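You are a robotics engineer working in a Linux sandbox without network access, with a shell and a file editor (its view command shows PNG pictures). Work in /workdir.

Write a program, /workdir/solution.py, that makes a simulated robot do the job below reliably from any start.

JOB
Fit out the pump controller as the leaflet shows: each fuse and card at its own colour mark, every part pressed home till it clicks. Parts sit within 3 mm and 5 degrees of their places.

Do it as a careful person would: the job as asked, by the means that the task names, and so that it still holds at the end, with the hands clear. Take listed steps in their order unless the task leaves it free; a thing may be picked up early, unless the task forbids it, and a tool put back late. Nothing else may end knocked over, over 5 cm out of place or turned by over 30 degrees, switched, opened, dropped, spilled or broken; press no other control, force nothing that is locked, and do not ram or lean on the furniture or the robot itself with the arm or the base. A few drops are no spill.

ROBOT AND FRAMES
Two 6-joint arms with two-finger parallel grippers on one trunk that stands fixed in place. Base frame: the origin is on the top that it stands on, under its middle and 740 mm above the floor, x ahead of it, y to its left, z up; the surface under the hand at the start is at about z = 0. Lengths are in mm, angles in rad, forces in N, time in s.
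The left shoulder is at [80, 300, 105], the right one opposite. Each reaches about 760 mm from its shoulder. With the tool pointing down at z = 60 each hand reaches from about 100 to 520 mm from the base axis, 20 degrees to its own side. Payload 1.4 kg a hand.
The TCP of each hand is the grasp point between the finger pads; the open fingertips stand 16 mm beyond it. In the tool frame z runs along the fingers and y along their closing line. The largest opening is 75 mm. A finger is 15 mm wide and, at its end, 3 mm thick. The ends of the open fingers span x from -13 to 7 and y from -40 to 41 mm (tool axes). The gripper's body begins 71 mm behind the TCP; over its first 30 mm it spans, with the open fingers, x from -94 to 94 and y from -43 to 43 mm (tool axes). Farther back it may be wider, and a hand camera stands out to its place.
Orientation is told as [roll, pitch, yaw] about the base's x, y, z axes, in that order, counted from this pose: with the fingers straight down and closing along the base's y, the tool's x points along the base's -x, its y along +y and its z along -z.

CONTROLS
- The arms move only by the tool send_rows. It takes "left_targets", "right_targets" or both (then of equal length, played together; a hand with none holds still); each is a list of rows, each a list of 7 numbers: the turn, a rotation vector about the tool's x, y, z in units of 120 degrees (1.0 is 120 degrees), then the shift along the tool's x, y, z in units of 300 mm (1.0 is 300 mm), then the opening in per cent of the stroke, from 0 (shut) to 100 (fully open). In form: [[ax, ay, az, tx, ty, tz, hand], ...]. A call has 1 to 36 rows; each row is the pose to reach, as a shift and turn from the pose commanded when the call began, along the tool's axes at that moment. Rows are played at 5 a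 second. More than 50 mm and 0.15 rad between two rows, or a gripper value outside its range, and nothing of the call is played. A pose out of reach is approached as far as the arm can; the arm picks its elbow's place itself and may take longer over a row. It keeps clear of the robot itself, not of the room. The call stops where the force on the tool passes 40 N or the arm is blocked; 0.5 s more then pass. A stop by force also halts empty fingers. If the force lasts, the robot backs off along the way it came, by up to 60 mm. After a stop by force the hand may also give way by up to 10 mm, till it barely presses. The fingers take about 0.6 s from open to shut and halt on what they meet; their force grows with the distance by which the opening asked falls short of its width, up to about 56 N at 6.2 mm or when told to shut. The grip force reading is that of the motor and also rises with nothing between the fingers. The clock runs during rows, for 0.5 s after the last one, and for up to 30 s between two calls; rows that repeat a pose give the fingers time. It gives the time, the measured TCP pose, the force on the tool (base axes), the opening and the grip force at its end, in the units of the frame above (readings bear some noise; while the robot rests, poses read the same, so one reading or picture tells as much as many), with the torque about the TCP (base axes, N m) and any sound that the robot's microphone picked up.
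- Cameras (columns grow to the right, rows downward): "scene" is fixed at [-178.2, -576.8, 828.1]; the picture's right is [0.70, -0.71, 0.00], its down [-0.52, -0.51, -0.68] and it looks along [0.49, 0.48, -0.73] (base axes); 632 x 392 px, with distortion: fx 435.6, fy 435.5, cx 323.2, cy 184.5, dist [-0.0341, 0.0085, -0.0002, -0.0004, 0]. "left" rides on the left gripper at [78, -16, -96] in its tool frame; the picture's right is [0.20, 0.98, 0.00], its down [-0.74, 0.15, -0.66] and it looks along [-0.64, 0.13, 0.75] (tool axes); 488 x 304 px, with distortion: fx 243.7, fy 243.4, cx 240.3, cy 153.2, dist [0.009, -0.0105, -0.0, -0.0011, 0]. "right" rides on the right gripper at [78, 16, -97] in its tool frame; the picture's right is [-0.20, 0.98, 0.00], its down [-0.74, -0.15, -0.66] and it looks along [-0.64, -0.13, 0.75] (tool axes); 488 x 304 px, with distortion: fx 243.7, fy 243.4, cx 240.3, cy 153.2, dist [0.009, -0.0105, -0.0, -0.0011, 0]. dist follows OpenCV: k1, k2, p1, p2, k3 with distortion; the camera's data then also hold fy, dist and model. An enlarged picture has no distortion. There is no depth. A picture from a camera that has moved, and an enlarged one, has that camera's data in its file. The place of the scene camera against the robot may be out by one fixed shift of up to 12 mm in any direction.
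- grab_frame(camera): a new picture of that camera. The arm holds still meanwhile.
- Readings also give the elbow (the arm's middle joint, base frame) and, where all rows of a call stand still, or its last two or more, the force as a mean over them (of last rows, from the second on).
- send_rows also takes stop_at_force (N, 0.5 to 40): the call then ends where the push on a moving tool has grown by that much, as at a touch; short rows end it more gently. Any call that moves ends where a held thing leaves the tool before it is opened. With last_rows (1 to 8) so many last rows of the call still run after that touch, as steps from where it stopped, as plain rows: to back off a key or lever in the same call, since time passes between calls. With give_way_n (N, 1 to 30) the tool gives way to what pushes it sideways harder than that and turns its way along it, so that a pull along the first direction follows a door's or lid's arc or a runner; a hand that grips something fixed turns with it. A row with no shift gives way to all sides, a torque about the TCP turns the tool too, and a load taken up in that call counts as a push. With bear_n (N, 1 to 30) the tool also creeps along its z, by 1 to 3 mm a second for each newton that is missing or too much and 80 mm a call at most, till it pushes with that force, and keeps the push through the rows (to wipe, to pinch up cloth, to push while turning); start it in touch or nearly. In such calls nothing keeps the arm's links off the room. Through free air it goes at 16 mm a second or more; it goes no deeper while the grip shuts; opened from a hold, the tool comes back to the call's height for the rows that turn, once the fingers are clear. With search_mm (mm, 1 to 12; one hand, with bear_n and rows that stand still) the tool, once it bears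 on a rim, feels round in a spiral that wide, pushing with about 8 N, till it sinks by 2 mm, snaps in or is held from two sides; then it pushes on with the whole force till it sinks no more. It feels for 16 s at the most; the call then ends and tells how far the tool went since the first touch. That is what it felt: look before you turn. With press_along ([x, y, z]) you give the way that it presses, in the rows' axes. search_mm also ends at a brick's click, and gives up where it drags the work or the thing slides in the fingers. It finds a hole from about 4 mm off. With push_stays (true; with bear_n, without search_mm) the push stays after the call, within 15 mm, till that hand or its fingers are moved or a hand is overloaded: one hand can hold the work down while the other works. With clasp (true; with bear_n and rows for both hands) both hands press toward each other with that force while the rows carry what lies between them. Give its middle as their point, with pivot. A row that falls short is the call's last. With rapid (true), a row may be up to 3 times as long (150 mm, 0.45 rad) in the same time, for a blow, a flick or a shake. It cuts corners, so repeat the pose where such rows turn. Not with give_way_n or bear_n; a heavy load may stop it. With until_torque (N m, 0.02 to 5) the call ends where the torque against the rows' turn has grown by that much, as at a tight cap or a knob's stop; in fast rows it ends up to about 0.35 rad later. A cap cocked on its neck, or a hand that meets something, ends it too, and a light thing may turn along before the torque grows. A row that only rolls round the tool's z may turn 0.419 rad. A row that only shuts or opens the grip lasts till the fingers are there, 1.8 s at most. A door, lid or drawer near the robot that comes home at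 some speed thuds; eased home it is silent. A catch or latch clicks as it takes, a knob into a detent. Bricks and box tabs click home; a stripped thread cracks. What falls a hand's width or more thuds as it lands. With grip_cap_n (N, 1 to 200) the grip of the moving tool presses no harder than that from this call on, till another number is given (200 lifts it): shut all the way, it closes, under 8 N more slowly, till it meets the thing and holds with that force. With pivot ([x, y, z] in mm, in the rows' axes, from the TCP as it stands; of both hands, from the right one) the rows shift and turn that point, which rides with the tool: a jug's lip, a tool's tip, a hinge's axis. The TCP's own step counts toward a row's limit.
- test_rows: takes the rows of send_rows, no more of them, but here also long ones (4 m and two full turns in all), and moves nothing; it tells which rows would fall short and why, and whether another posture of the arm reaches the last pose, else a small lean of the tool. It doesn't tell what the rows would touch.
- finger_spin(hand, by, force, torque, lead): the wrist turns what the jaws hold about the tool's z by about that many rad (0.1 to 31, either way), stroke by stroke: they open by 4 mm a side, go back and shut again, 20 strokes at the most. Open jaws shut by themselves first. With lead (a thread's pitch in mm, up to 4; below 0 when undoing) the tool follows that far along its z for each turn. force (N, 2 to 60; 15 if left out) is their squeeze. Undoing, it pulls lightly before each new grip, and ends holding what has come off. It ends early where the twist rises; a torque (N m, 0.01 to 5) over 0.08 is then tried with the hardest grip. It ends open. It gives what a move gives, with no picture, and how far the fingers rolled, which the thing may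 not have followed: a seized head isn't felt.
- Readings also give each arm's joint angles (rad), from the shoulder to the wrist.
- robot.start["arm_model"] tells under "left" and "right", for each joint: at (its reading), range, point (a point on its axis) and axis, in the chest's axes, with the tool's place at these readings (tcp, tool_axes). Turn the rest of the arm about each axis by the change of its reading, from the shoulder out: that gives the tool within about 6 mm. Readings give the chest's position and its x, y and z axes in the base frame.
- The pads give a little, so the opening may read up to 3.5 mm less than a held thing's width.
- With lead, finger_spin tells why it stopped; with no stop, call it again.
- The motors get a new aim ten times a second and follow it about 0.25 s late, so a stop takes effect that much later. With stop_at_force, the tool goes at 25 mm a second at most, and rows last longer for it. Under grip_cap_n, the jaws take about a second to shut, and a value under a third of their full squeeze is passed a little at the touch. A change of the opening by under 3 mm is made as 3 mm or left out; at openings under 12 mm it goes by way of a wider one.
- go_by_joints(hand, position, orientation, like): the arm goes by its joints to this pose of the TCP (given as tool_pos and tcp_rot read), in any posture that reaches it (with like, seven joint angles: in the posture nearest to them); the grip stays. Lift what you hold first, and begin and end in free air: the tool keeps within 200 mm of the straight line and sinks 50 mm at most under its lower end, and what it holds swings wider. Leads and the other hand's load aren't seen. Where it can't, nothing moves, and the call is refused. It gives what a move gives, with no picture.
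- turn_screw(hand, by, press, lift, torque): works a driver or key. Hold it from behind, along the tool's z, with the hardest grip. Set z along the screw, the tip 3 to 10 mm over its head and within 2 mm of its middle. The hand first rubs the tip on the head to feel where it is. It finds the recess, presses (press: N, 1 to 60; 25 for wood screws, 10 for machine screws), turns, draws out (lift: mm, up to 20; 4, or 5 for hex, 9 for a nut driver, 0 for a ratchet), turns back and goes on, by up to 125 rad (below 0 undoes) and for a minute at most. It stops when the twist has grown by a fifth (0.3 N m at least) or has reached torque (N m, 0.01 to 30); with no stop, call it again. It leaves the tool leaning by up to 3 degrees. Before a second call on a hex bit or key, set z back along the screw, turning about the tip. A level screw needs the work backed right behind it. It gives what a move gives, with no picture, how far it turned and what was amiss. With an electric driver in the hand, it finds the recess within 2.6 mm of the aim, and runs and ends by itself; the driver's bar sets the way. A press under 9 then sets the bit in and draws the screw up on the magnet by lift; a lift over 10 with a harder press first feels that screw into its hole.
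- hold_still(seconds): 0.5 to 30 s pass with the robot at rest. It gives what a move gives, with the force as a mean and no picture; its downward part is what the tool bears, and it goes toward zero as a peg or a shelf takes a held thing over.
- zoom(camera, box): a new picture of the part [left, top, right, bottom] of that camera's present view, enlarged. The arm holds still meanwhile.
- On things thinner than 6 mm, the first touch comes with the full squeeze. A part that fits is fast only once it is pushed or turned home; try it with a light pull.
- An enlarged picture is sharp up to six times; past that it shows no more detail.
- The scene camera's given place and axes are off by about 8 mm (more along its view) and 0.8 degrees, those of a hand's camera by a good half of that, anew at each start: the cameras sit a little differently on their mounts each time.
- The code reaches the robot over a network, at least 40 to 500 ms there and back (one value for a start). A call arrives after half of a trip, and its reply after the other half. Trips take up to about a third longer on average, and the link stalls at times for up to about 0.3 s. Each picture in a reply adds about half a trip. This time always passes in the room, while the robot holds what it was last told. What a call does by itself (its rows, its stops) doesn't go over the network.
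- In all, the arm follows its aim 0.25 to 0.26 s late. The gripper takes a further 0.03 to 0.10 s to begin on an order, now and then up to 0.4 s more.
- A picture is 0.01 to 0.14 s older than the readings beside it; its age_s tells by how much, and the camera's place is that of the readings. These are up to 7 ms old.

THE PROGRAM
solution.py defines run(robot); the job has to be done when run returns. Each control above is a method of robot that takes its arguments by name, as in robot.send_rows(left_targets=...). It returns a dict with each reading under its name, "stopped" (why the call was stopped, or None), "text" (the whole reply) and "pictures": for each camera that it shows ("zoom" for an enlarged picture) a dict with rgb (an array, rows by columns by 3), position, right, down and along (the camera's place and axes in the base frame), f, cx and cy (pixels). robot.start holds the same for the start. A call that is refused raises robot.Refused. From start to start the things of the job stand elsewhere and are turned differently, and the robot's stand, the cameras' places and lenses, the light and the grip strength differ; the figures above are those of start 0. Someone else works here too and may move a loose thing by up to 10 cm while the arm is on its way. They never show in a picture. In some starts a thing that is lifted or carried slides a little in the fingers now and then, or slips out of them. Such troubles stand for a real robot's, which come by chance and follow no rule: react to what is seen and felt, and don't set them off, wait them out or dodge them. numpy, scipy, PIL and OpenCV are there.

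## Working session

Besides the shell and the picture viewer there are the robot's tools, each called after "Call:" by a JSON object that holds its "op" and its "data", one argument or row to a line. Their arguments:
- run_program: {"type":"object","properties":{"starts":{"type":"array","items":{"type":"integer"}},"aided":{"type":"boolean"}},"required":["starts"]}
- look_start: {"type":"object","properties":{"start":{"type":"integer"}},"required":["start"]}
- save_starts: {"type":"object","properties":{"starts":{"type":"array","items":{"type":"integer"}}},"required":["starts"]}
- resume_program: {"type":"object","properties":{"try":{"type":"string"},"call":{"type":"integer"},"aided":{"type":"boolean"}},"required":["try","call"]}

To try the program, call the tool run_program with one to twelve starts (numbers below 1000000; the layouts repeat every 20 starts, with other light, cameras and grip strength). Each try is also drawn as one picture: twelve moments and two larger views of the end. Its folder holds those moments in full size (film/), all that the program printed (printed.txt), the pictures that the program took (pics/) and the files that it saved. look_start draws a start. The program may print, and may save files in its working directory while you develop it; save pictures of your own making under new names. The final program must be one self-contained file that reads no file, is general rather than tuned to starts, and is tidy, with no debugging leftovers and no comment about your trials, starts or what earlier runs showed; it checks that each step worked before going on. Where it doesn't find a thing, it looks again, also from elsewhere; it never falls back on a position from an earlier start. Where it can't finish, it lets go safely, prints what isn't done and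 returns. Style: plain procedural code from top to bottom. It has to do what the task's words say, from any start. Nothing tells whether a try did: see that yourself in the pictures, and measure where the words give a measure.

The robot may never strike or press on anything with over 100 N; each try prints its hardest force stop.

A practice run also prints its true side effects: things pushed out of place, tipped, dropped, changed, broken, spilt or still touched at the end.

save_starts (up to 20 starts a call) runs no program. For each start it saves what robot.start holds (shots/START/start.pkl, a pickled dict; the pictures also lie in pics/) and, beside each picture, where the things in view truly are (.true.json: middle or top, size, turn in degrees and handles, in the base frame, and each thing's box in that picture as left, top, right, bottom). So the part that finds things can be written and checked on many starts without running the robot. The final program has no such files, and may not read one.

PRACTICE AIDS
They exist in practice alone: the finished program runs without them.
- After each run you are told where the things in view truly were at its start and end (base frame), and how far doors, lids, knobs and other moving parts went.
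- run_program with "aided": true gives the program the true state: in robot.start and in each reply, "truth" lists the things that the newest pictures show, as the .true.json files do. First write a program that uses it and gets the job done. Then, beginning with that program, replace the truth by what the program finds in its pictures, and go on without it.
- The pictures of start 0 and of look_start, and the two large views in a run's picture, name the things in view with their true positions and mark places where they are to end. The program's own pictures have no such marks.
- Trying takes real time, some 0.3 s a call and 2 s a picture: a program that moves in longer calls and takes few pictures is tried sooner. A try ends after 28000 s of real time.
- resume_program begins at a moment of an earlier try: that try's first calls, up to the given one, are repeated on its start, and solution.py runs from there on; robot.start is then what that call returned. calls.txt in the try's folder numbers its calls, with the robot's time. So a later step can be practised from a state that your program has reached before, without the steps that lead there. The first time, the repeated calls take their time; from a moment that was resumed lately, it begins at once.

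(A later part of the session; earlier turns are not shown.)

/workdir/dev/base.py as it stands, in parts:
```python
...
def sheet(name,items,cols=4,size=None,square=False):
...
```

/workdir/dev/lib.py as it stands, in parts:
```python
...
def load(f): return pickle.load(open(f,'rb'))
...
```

View /workdir/v/a.png

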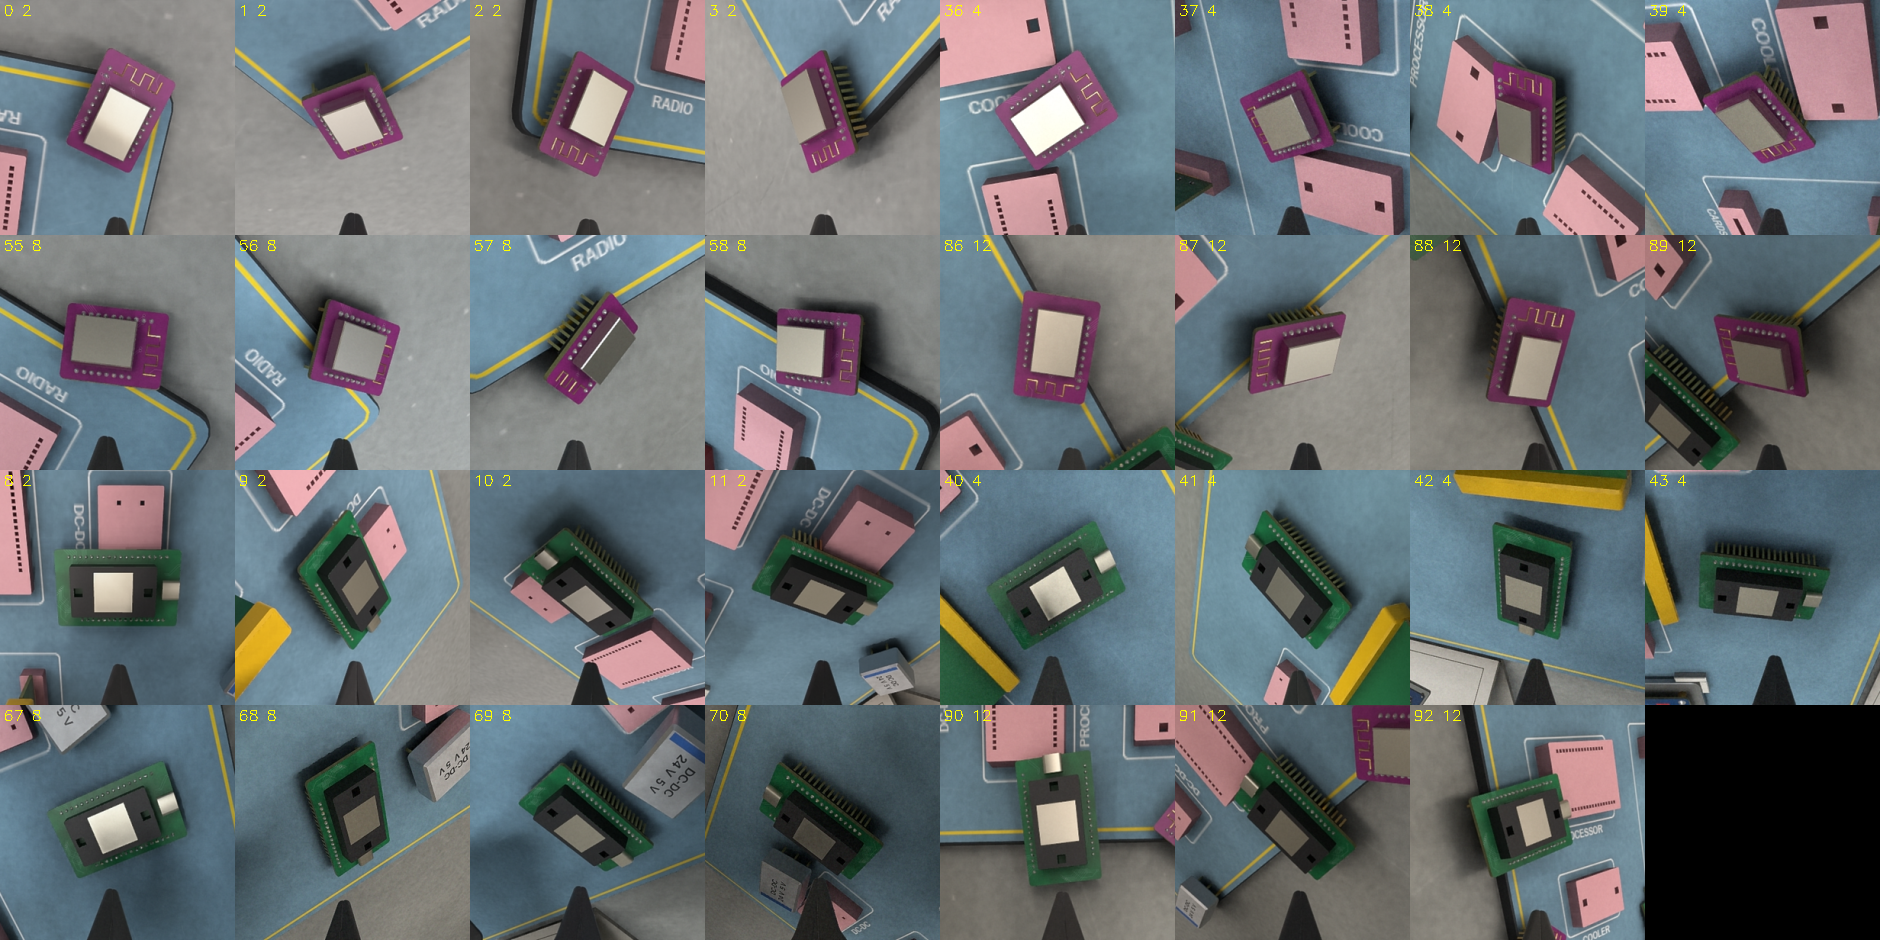

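View /workdir/v/b.png

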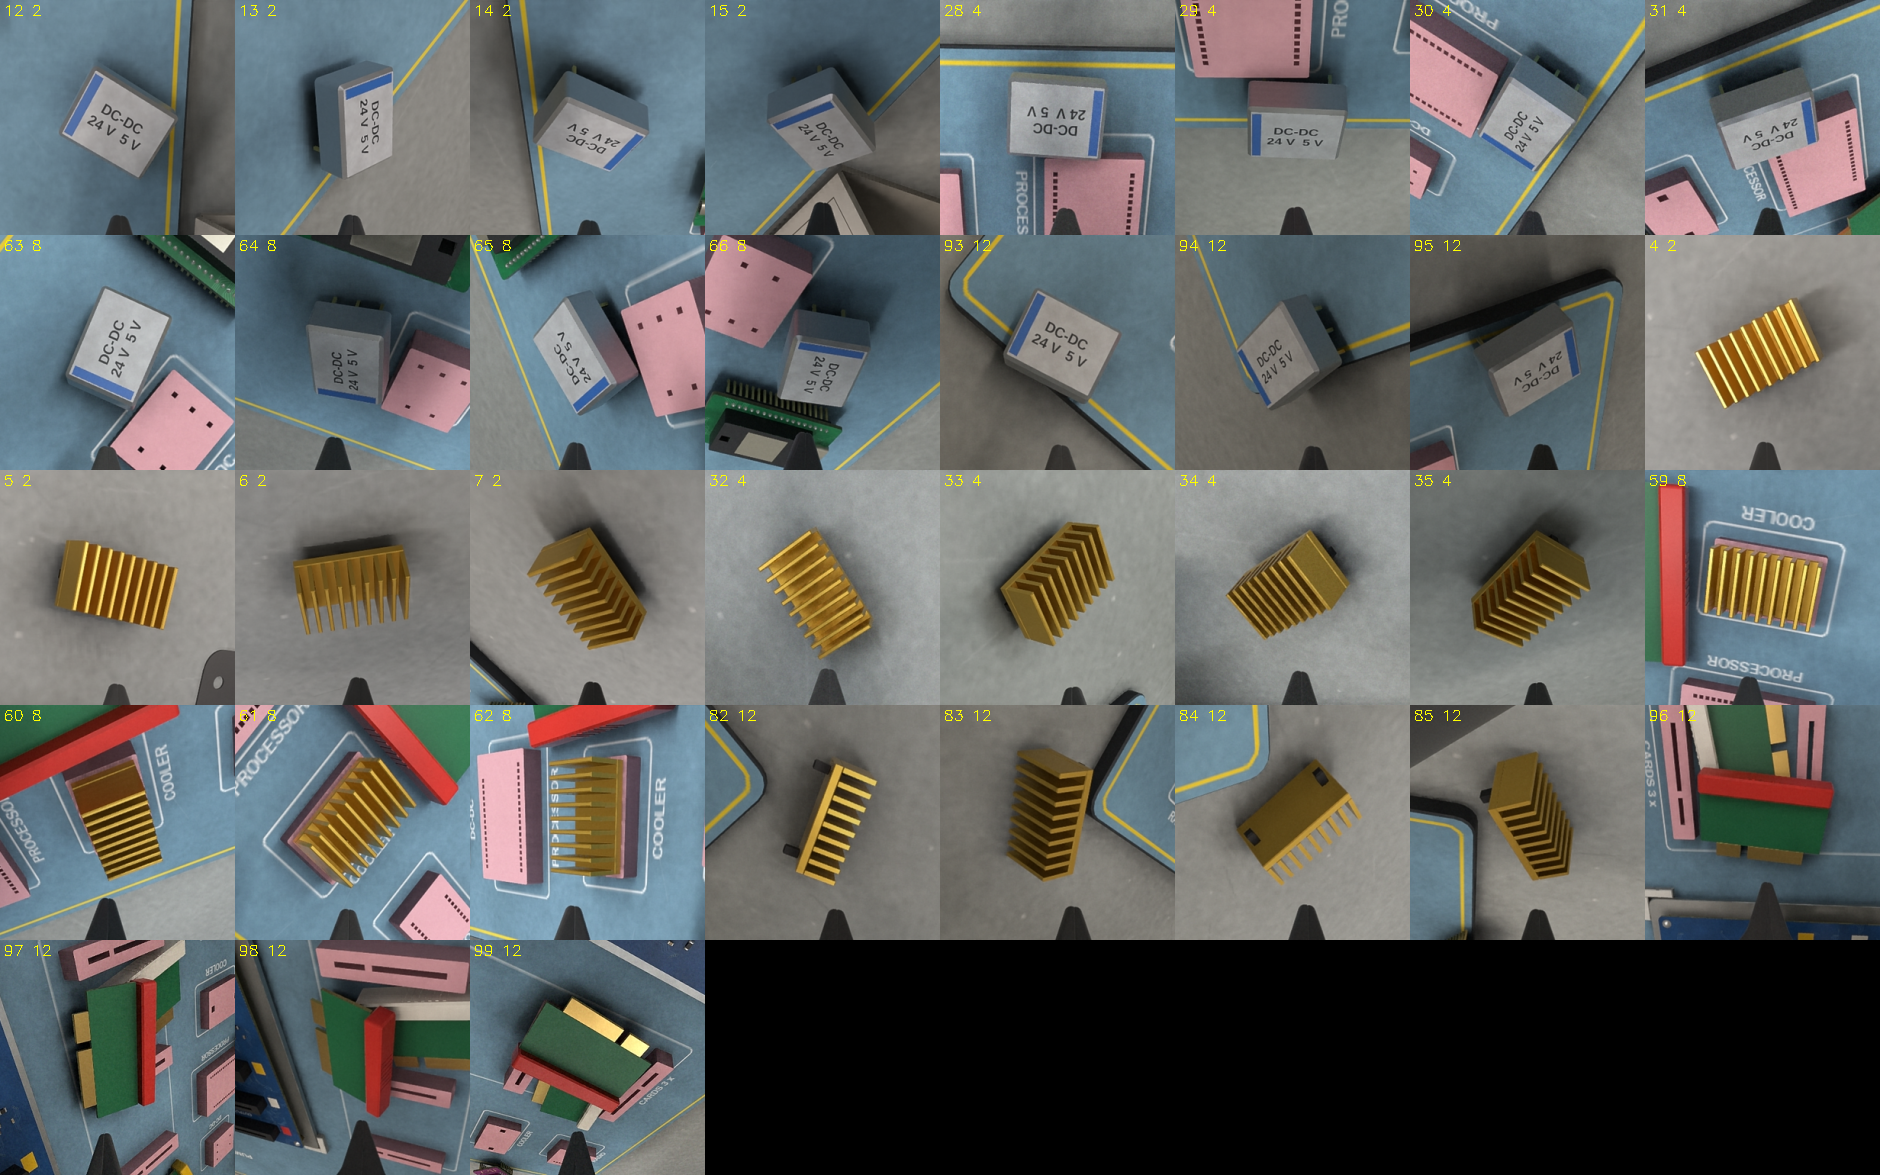

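View /workdir/v/c.png

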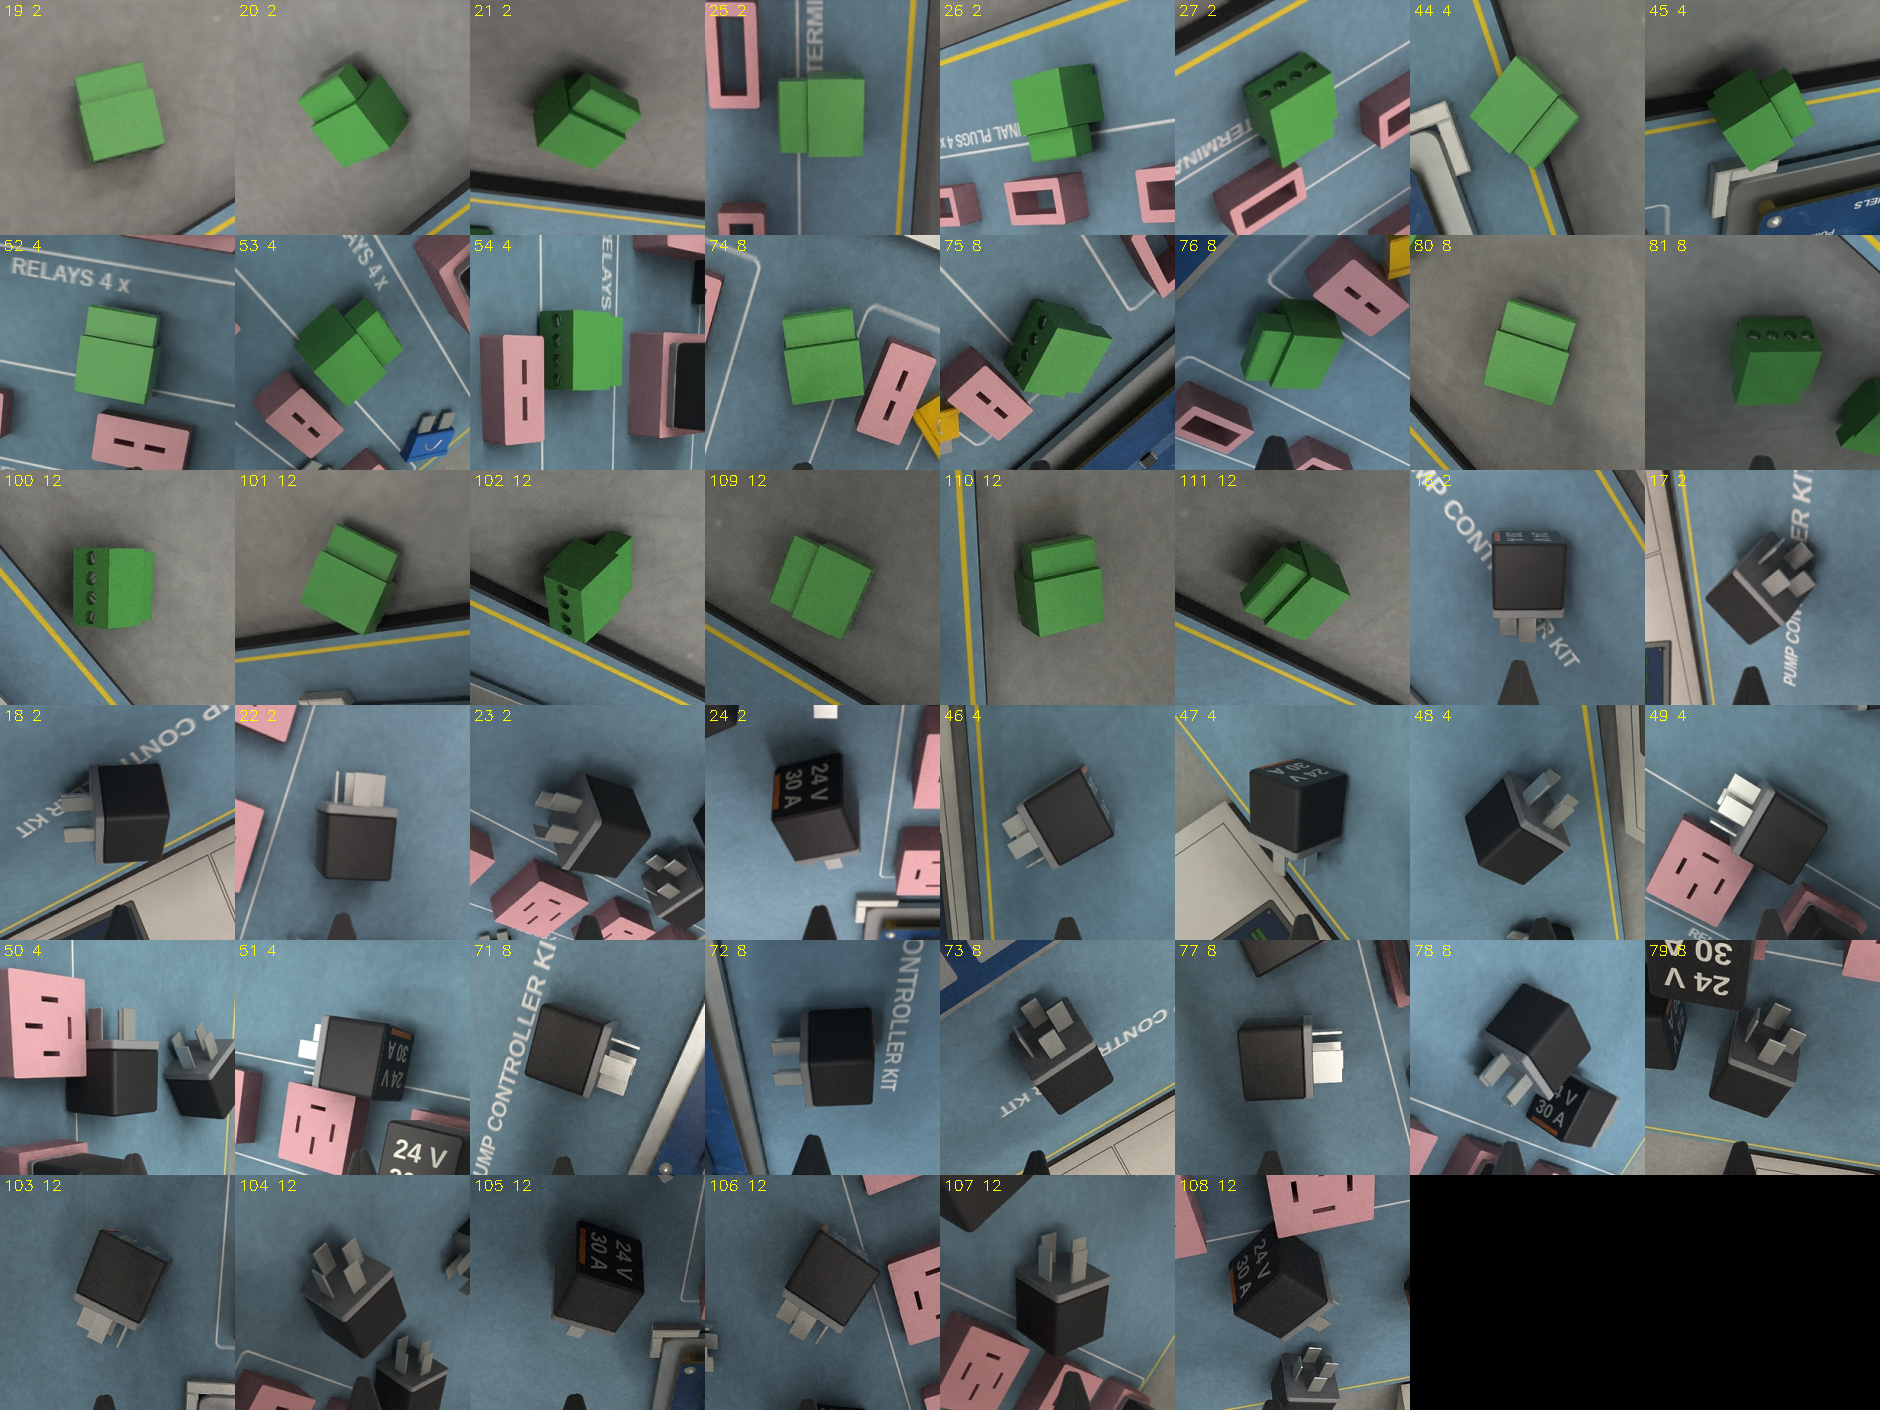

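```bash
cd /workdir/dev; cat > t.py <<'E'
from lib import *
C=[(s,)+c for s in(2,4,8,12) for c in load(f'../runs/010_start{s}/close.pk')]
it=[(i,np.uint8(255*(C[i][3]['rgb'][34:274,124:364]/255)**.7)) for i in(26,27,102,76,54,100,111,45,77,104,82,86)]
sheet('../v/a.png',it,4,(440,440))
E
python t.py
```

```text
(no output)
```

View /workdir/v/a.png

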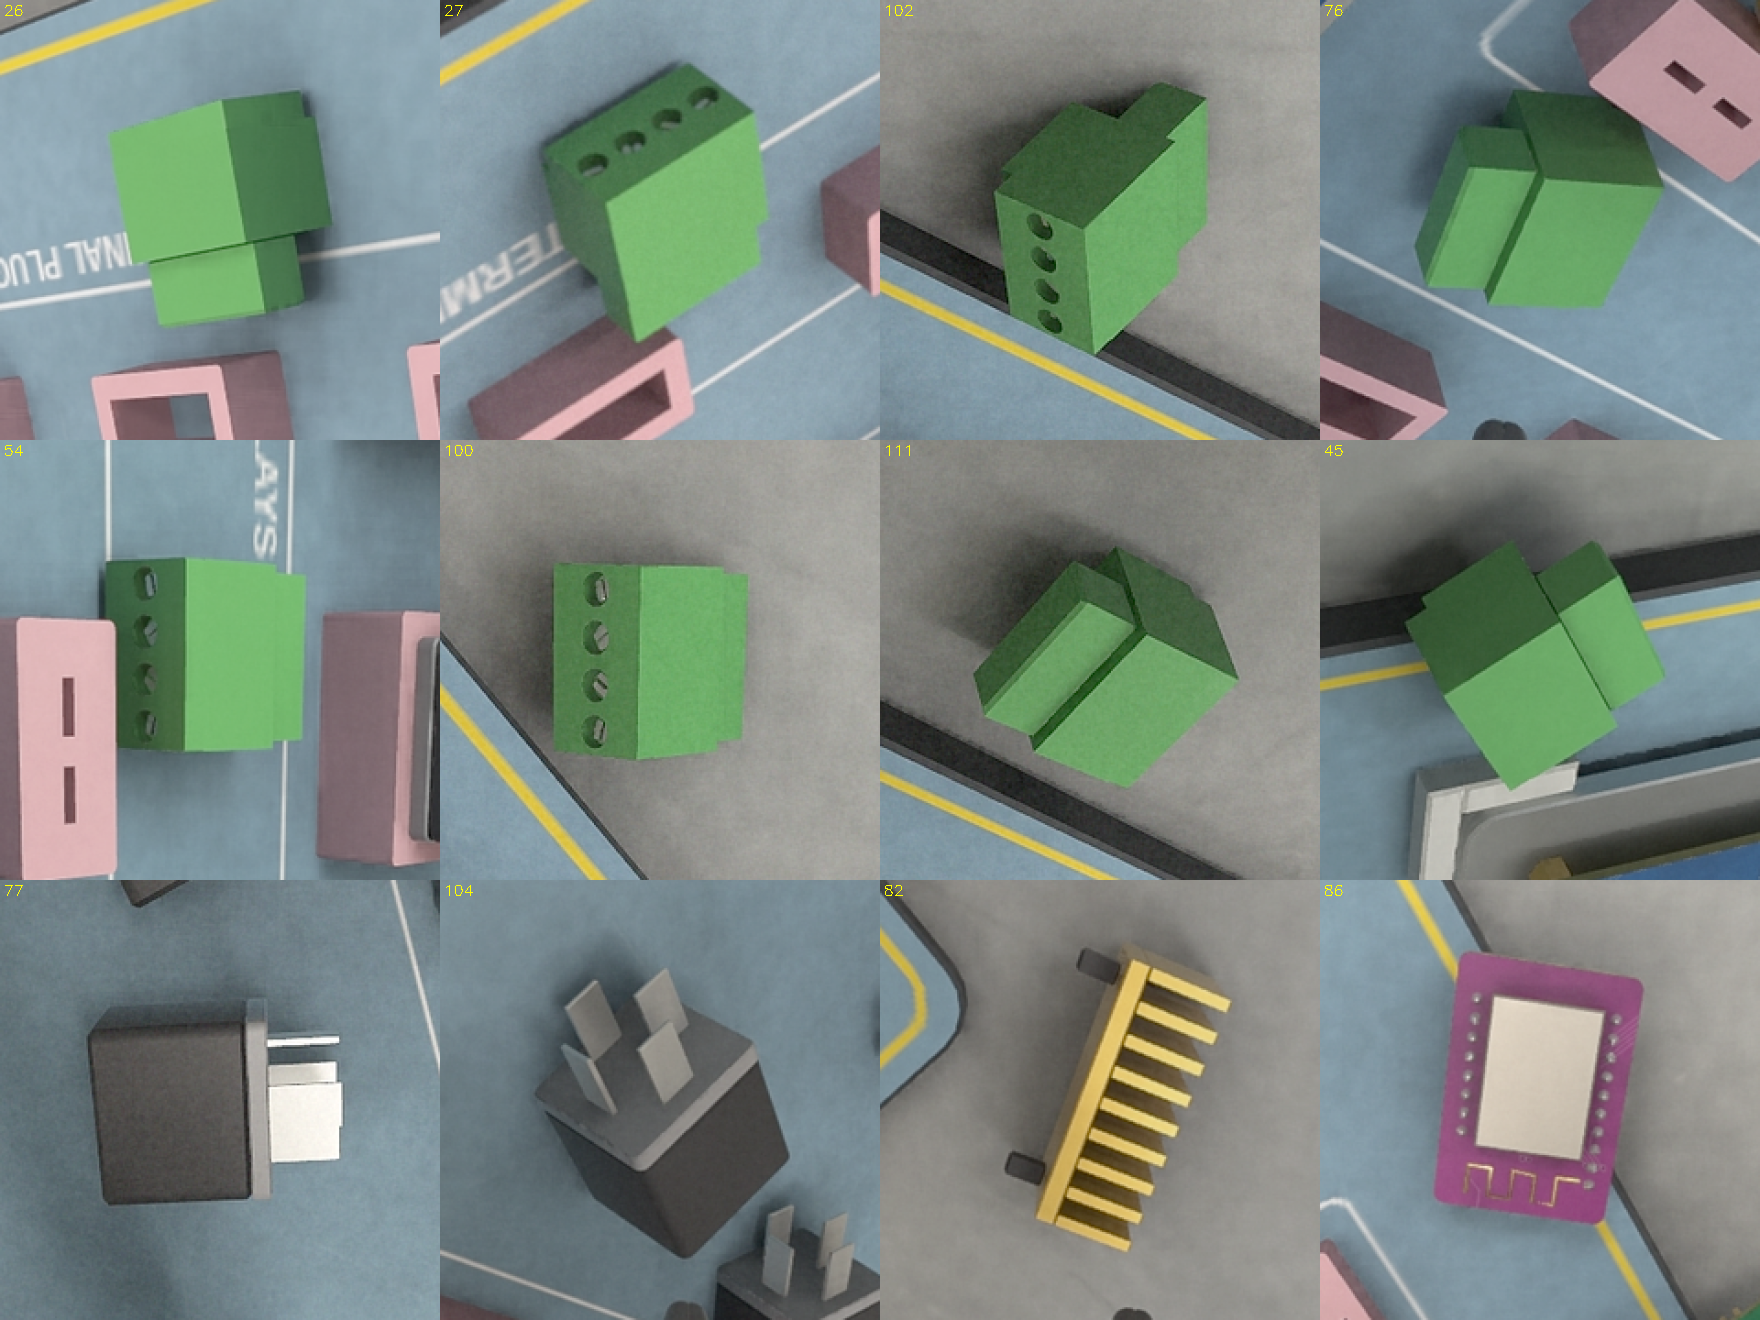

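```bash
cd /workdir && ls && ls src dev runs && wc -l src/*.py
```

```text
build.py
dev
pics
runs
shots
solution.py
src
start0
v
dev:
__pycache__
arms.pkl
base.py
board.pkl
bundle.py
fake.py
fingfit.py
found.pkl
hooks.py
kin1.py
kitfit.pkl
kitfit.py
kitfit2.pkl
kitfit2.py
kitfit3.pkl
kitfit3.py
lib.py
loc0.pkl
loc0.py
loc1.pkl
loc1.py
mat.pkl
model0.py
mounts.pkl
ortho.py
parts0.py
pv.py
scams.pkl
stations.pkl
t.py
tone0.py
vis.py
x1.py

runs:
002_start1
003_start7
005_start7
006_start1
006_start17
006_start3
006_start7
007_start1
007_start17
007_start3
007_start7
008_start17
008_start27
008_start7
009_start7
010_start12
010_start2
010_start4
010_start8

src:
a_geom.py
b_kit.py
c_vision.py
d_parts.py
e_find.py
f_arm.py
g_space.py
h_move.py
i_look.py
   57 src/a_geom.py
   86 src/b_kit.py
  260 src/c_vision.py
   32 src/d_parts.py
  189 src/e_find.py
  146 src/f_arm.py
  165 src/g_space.py
   81 src/h_move.py
  289 src/i_look.py
 1305 total
```

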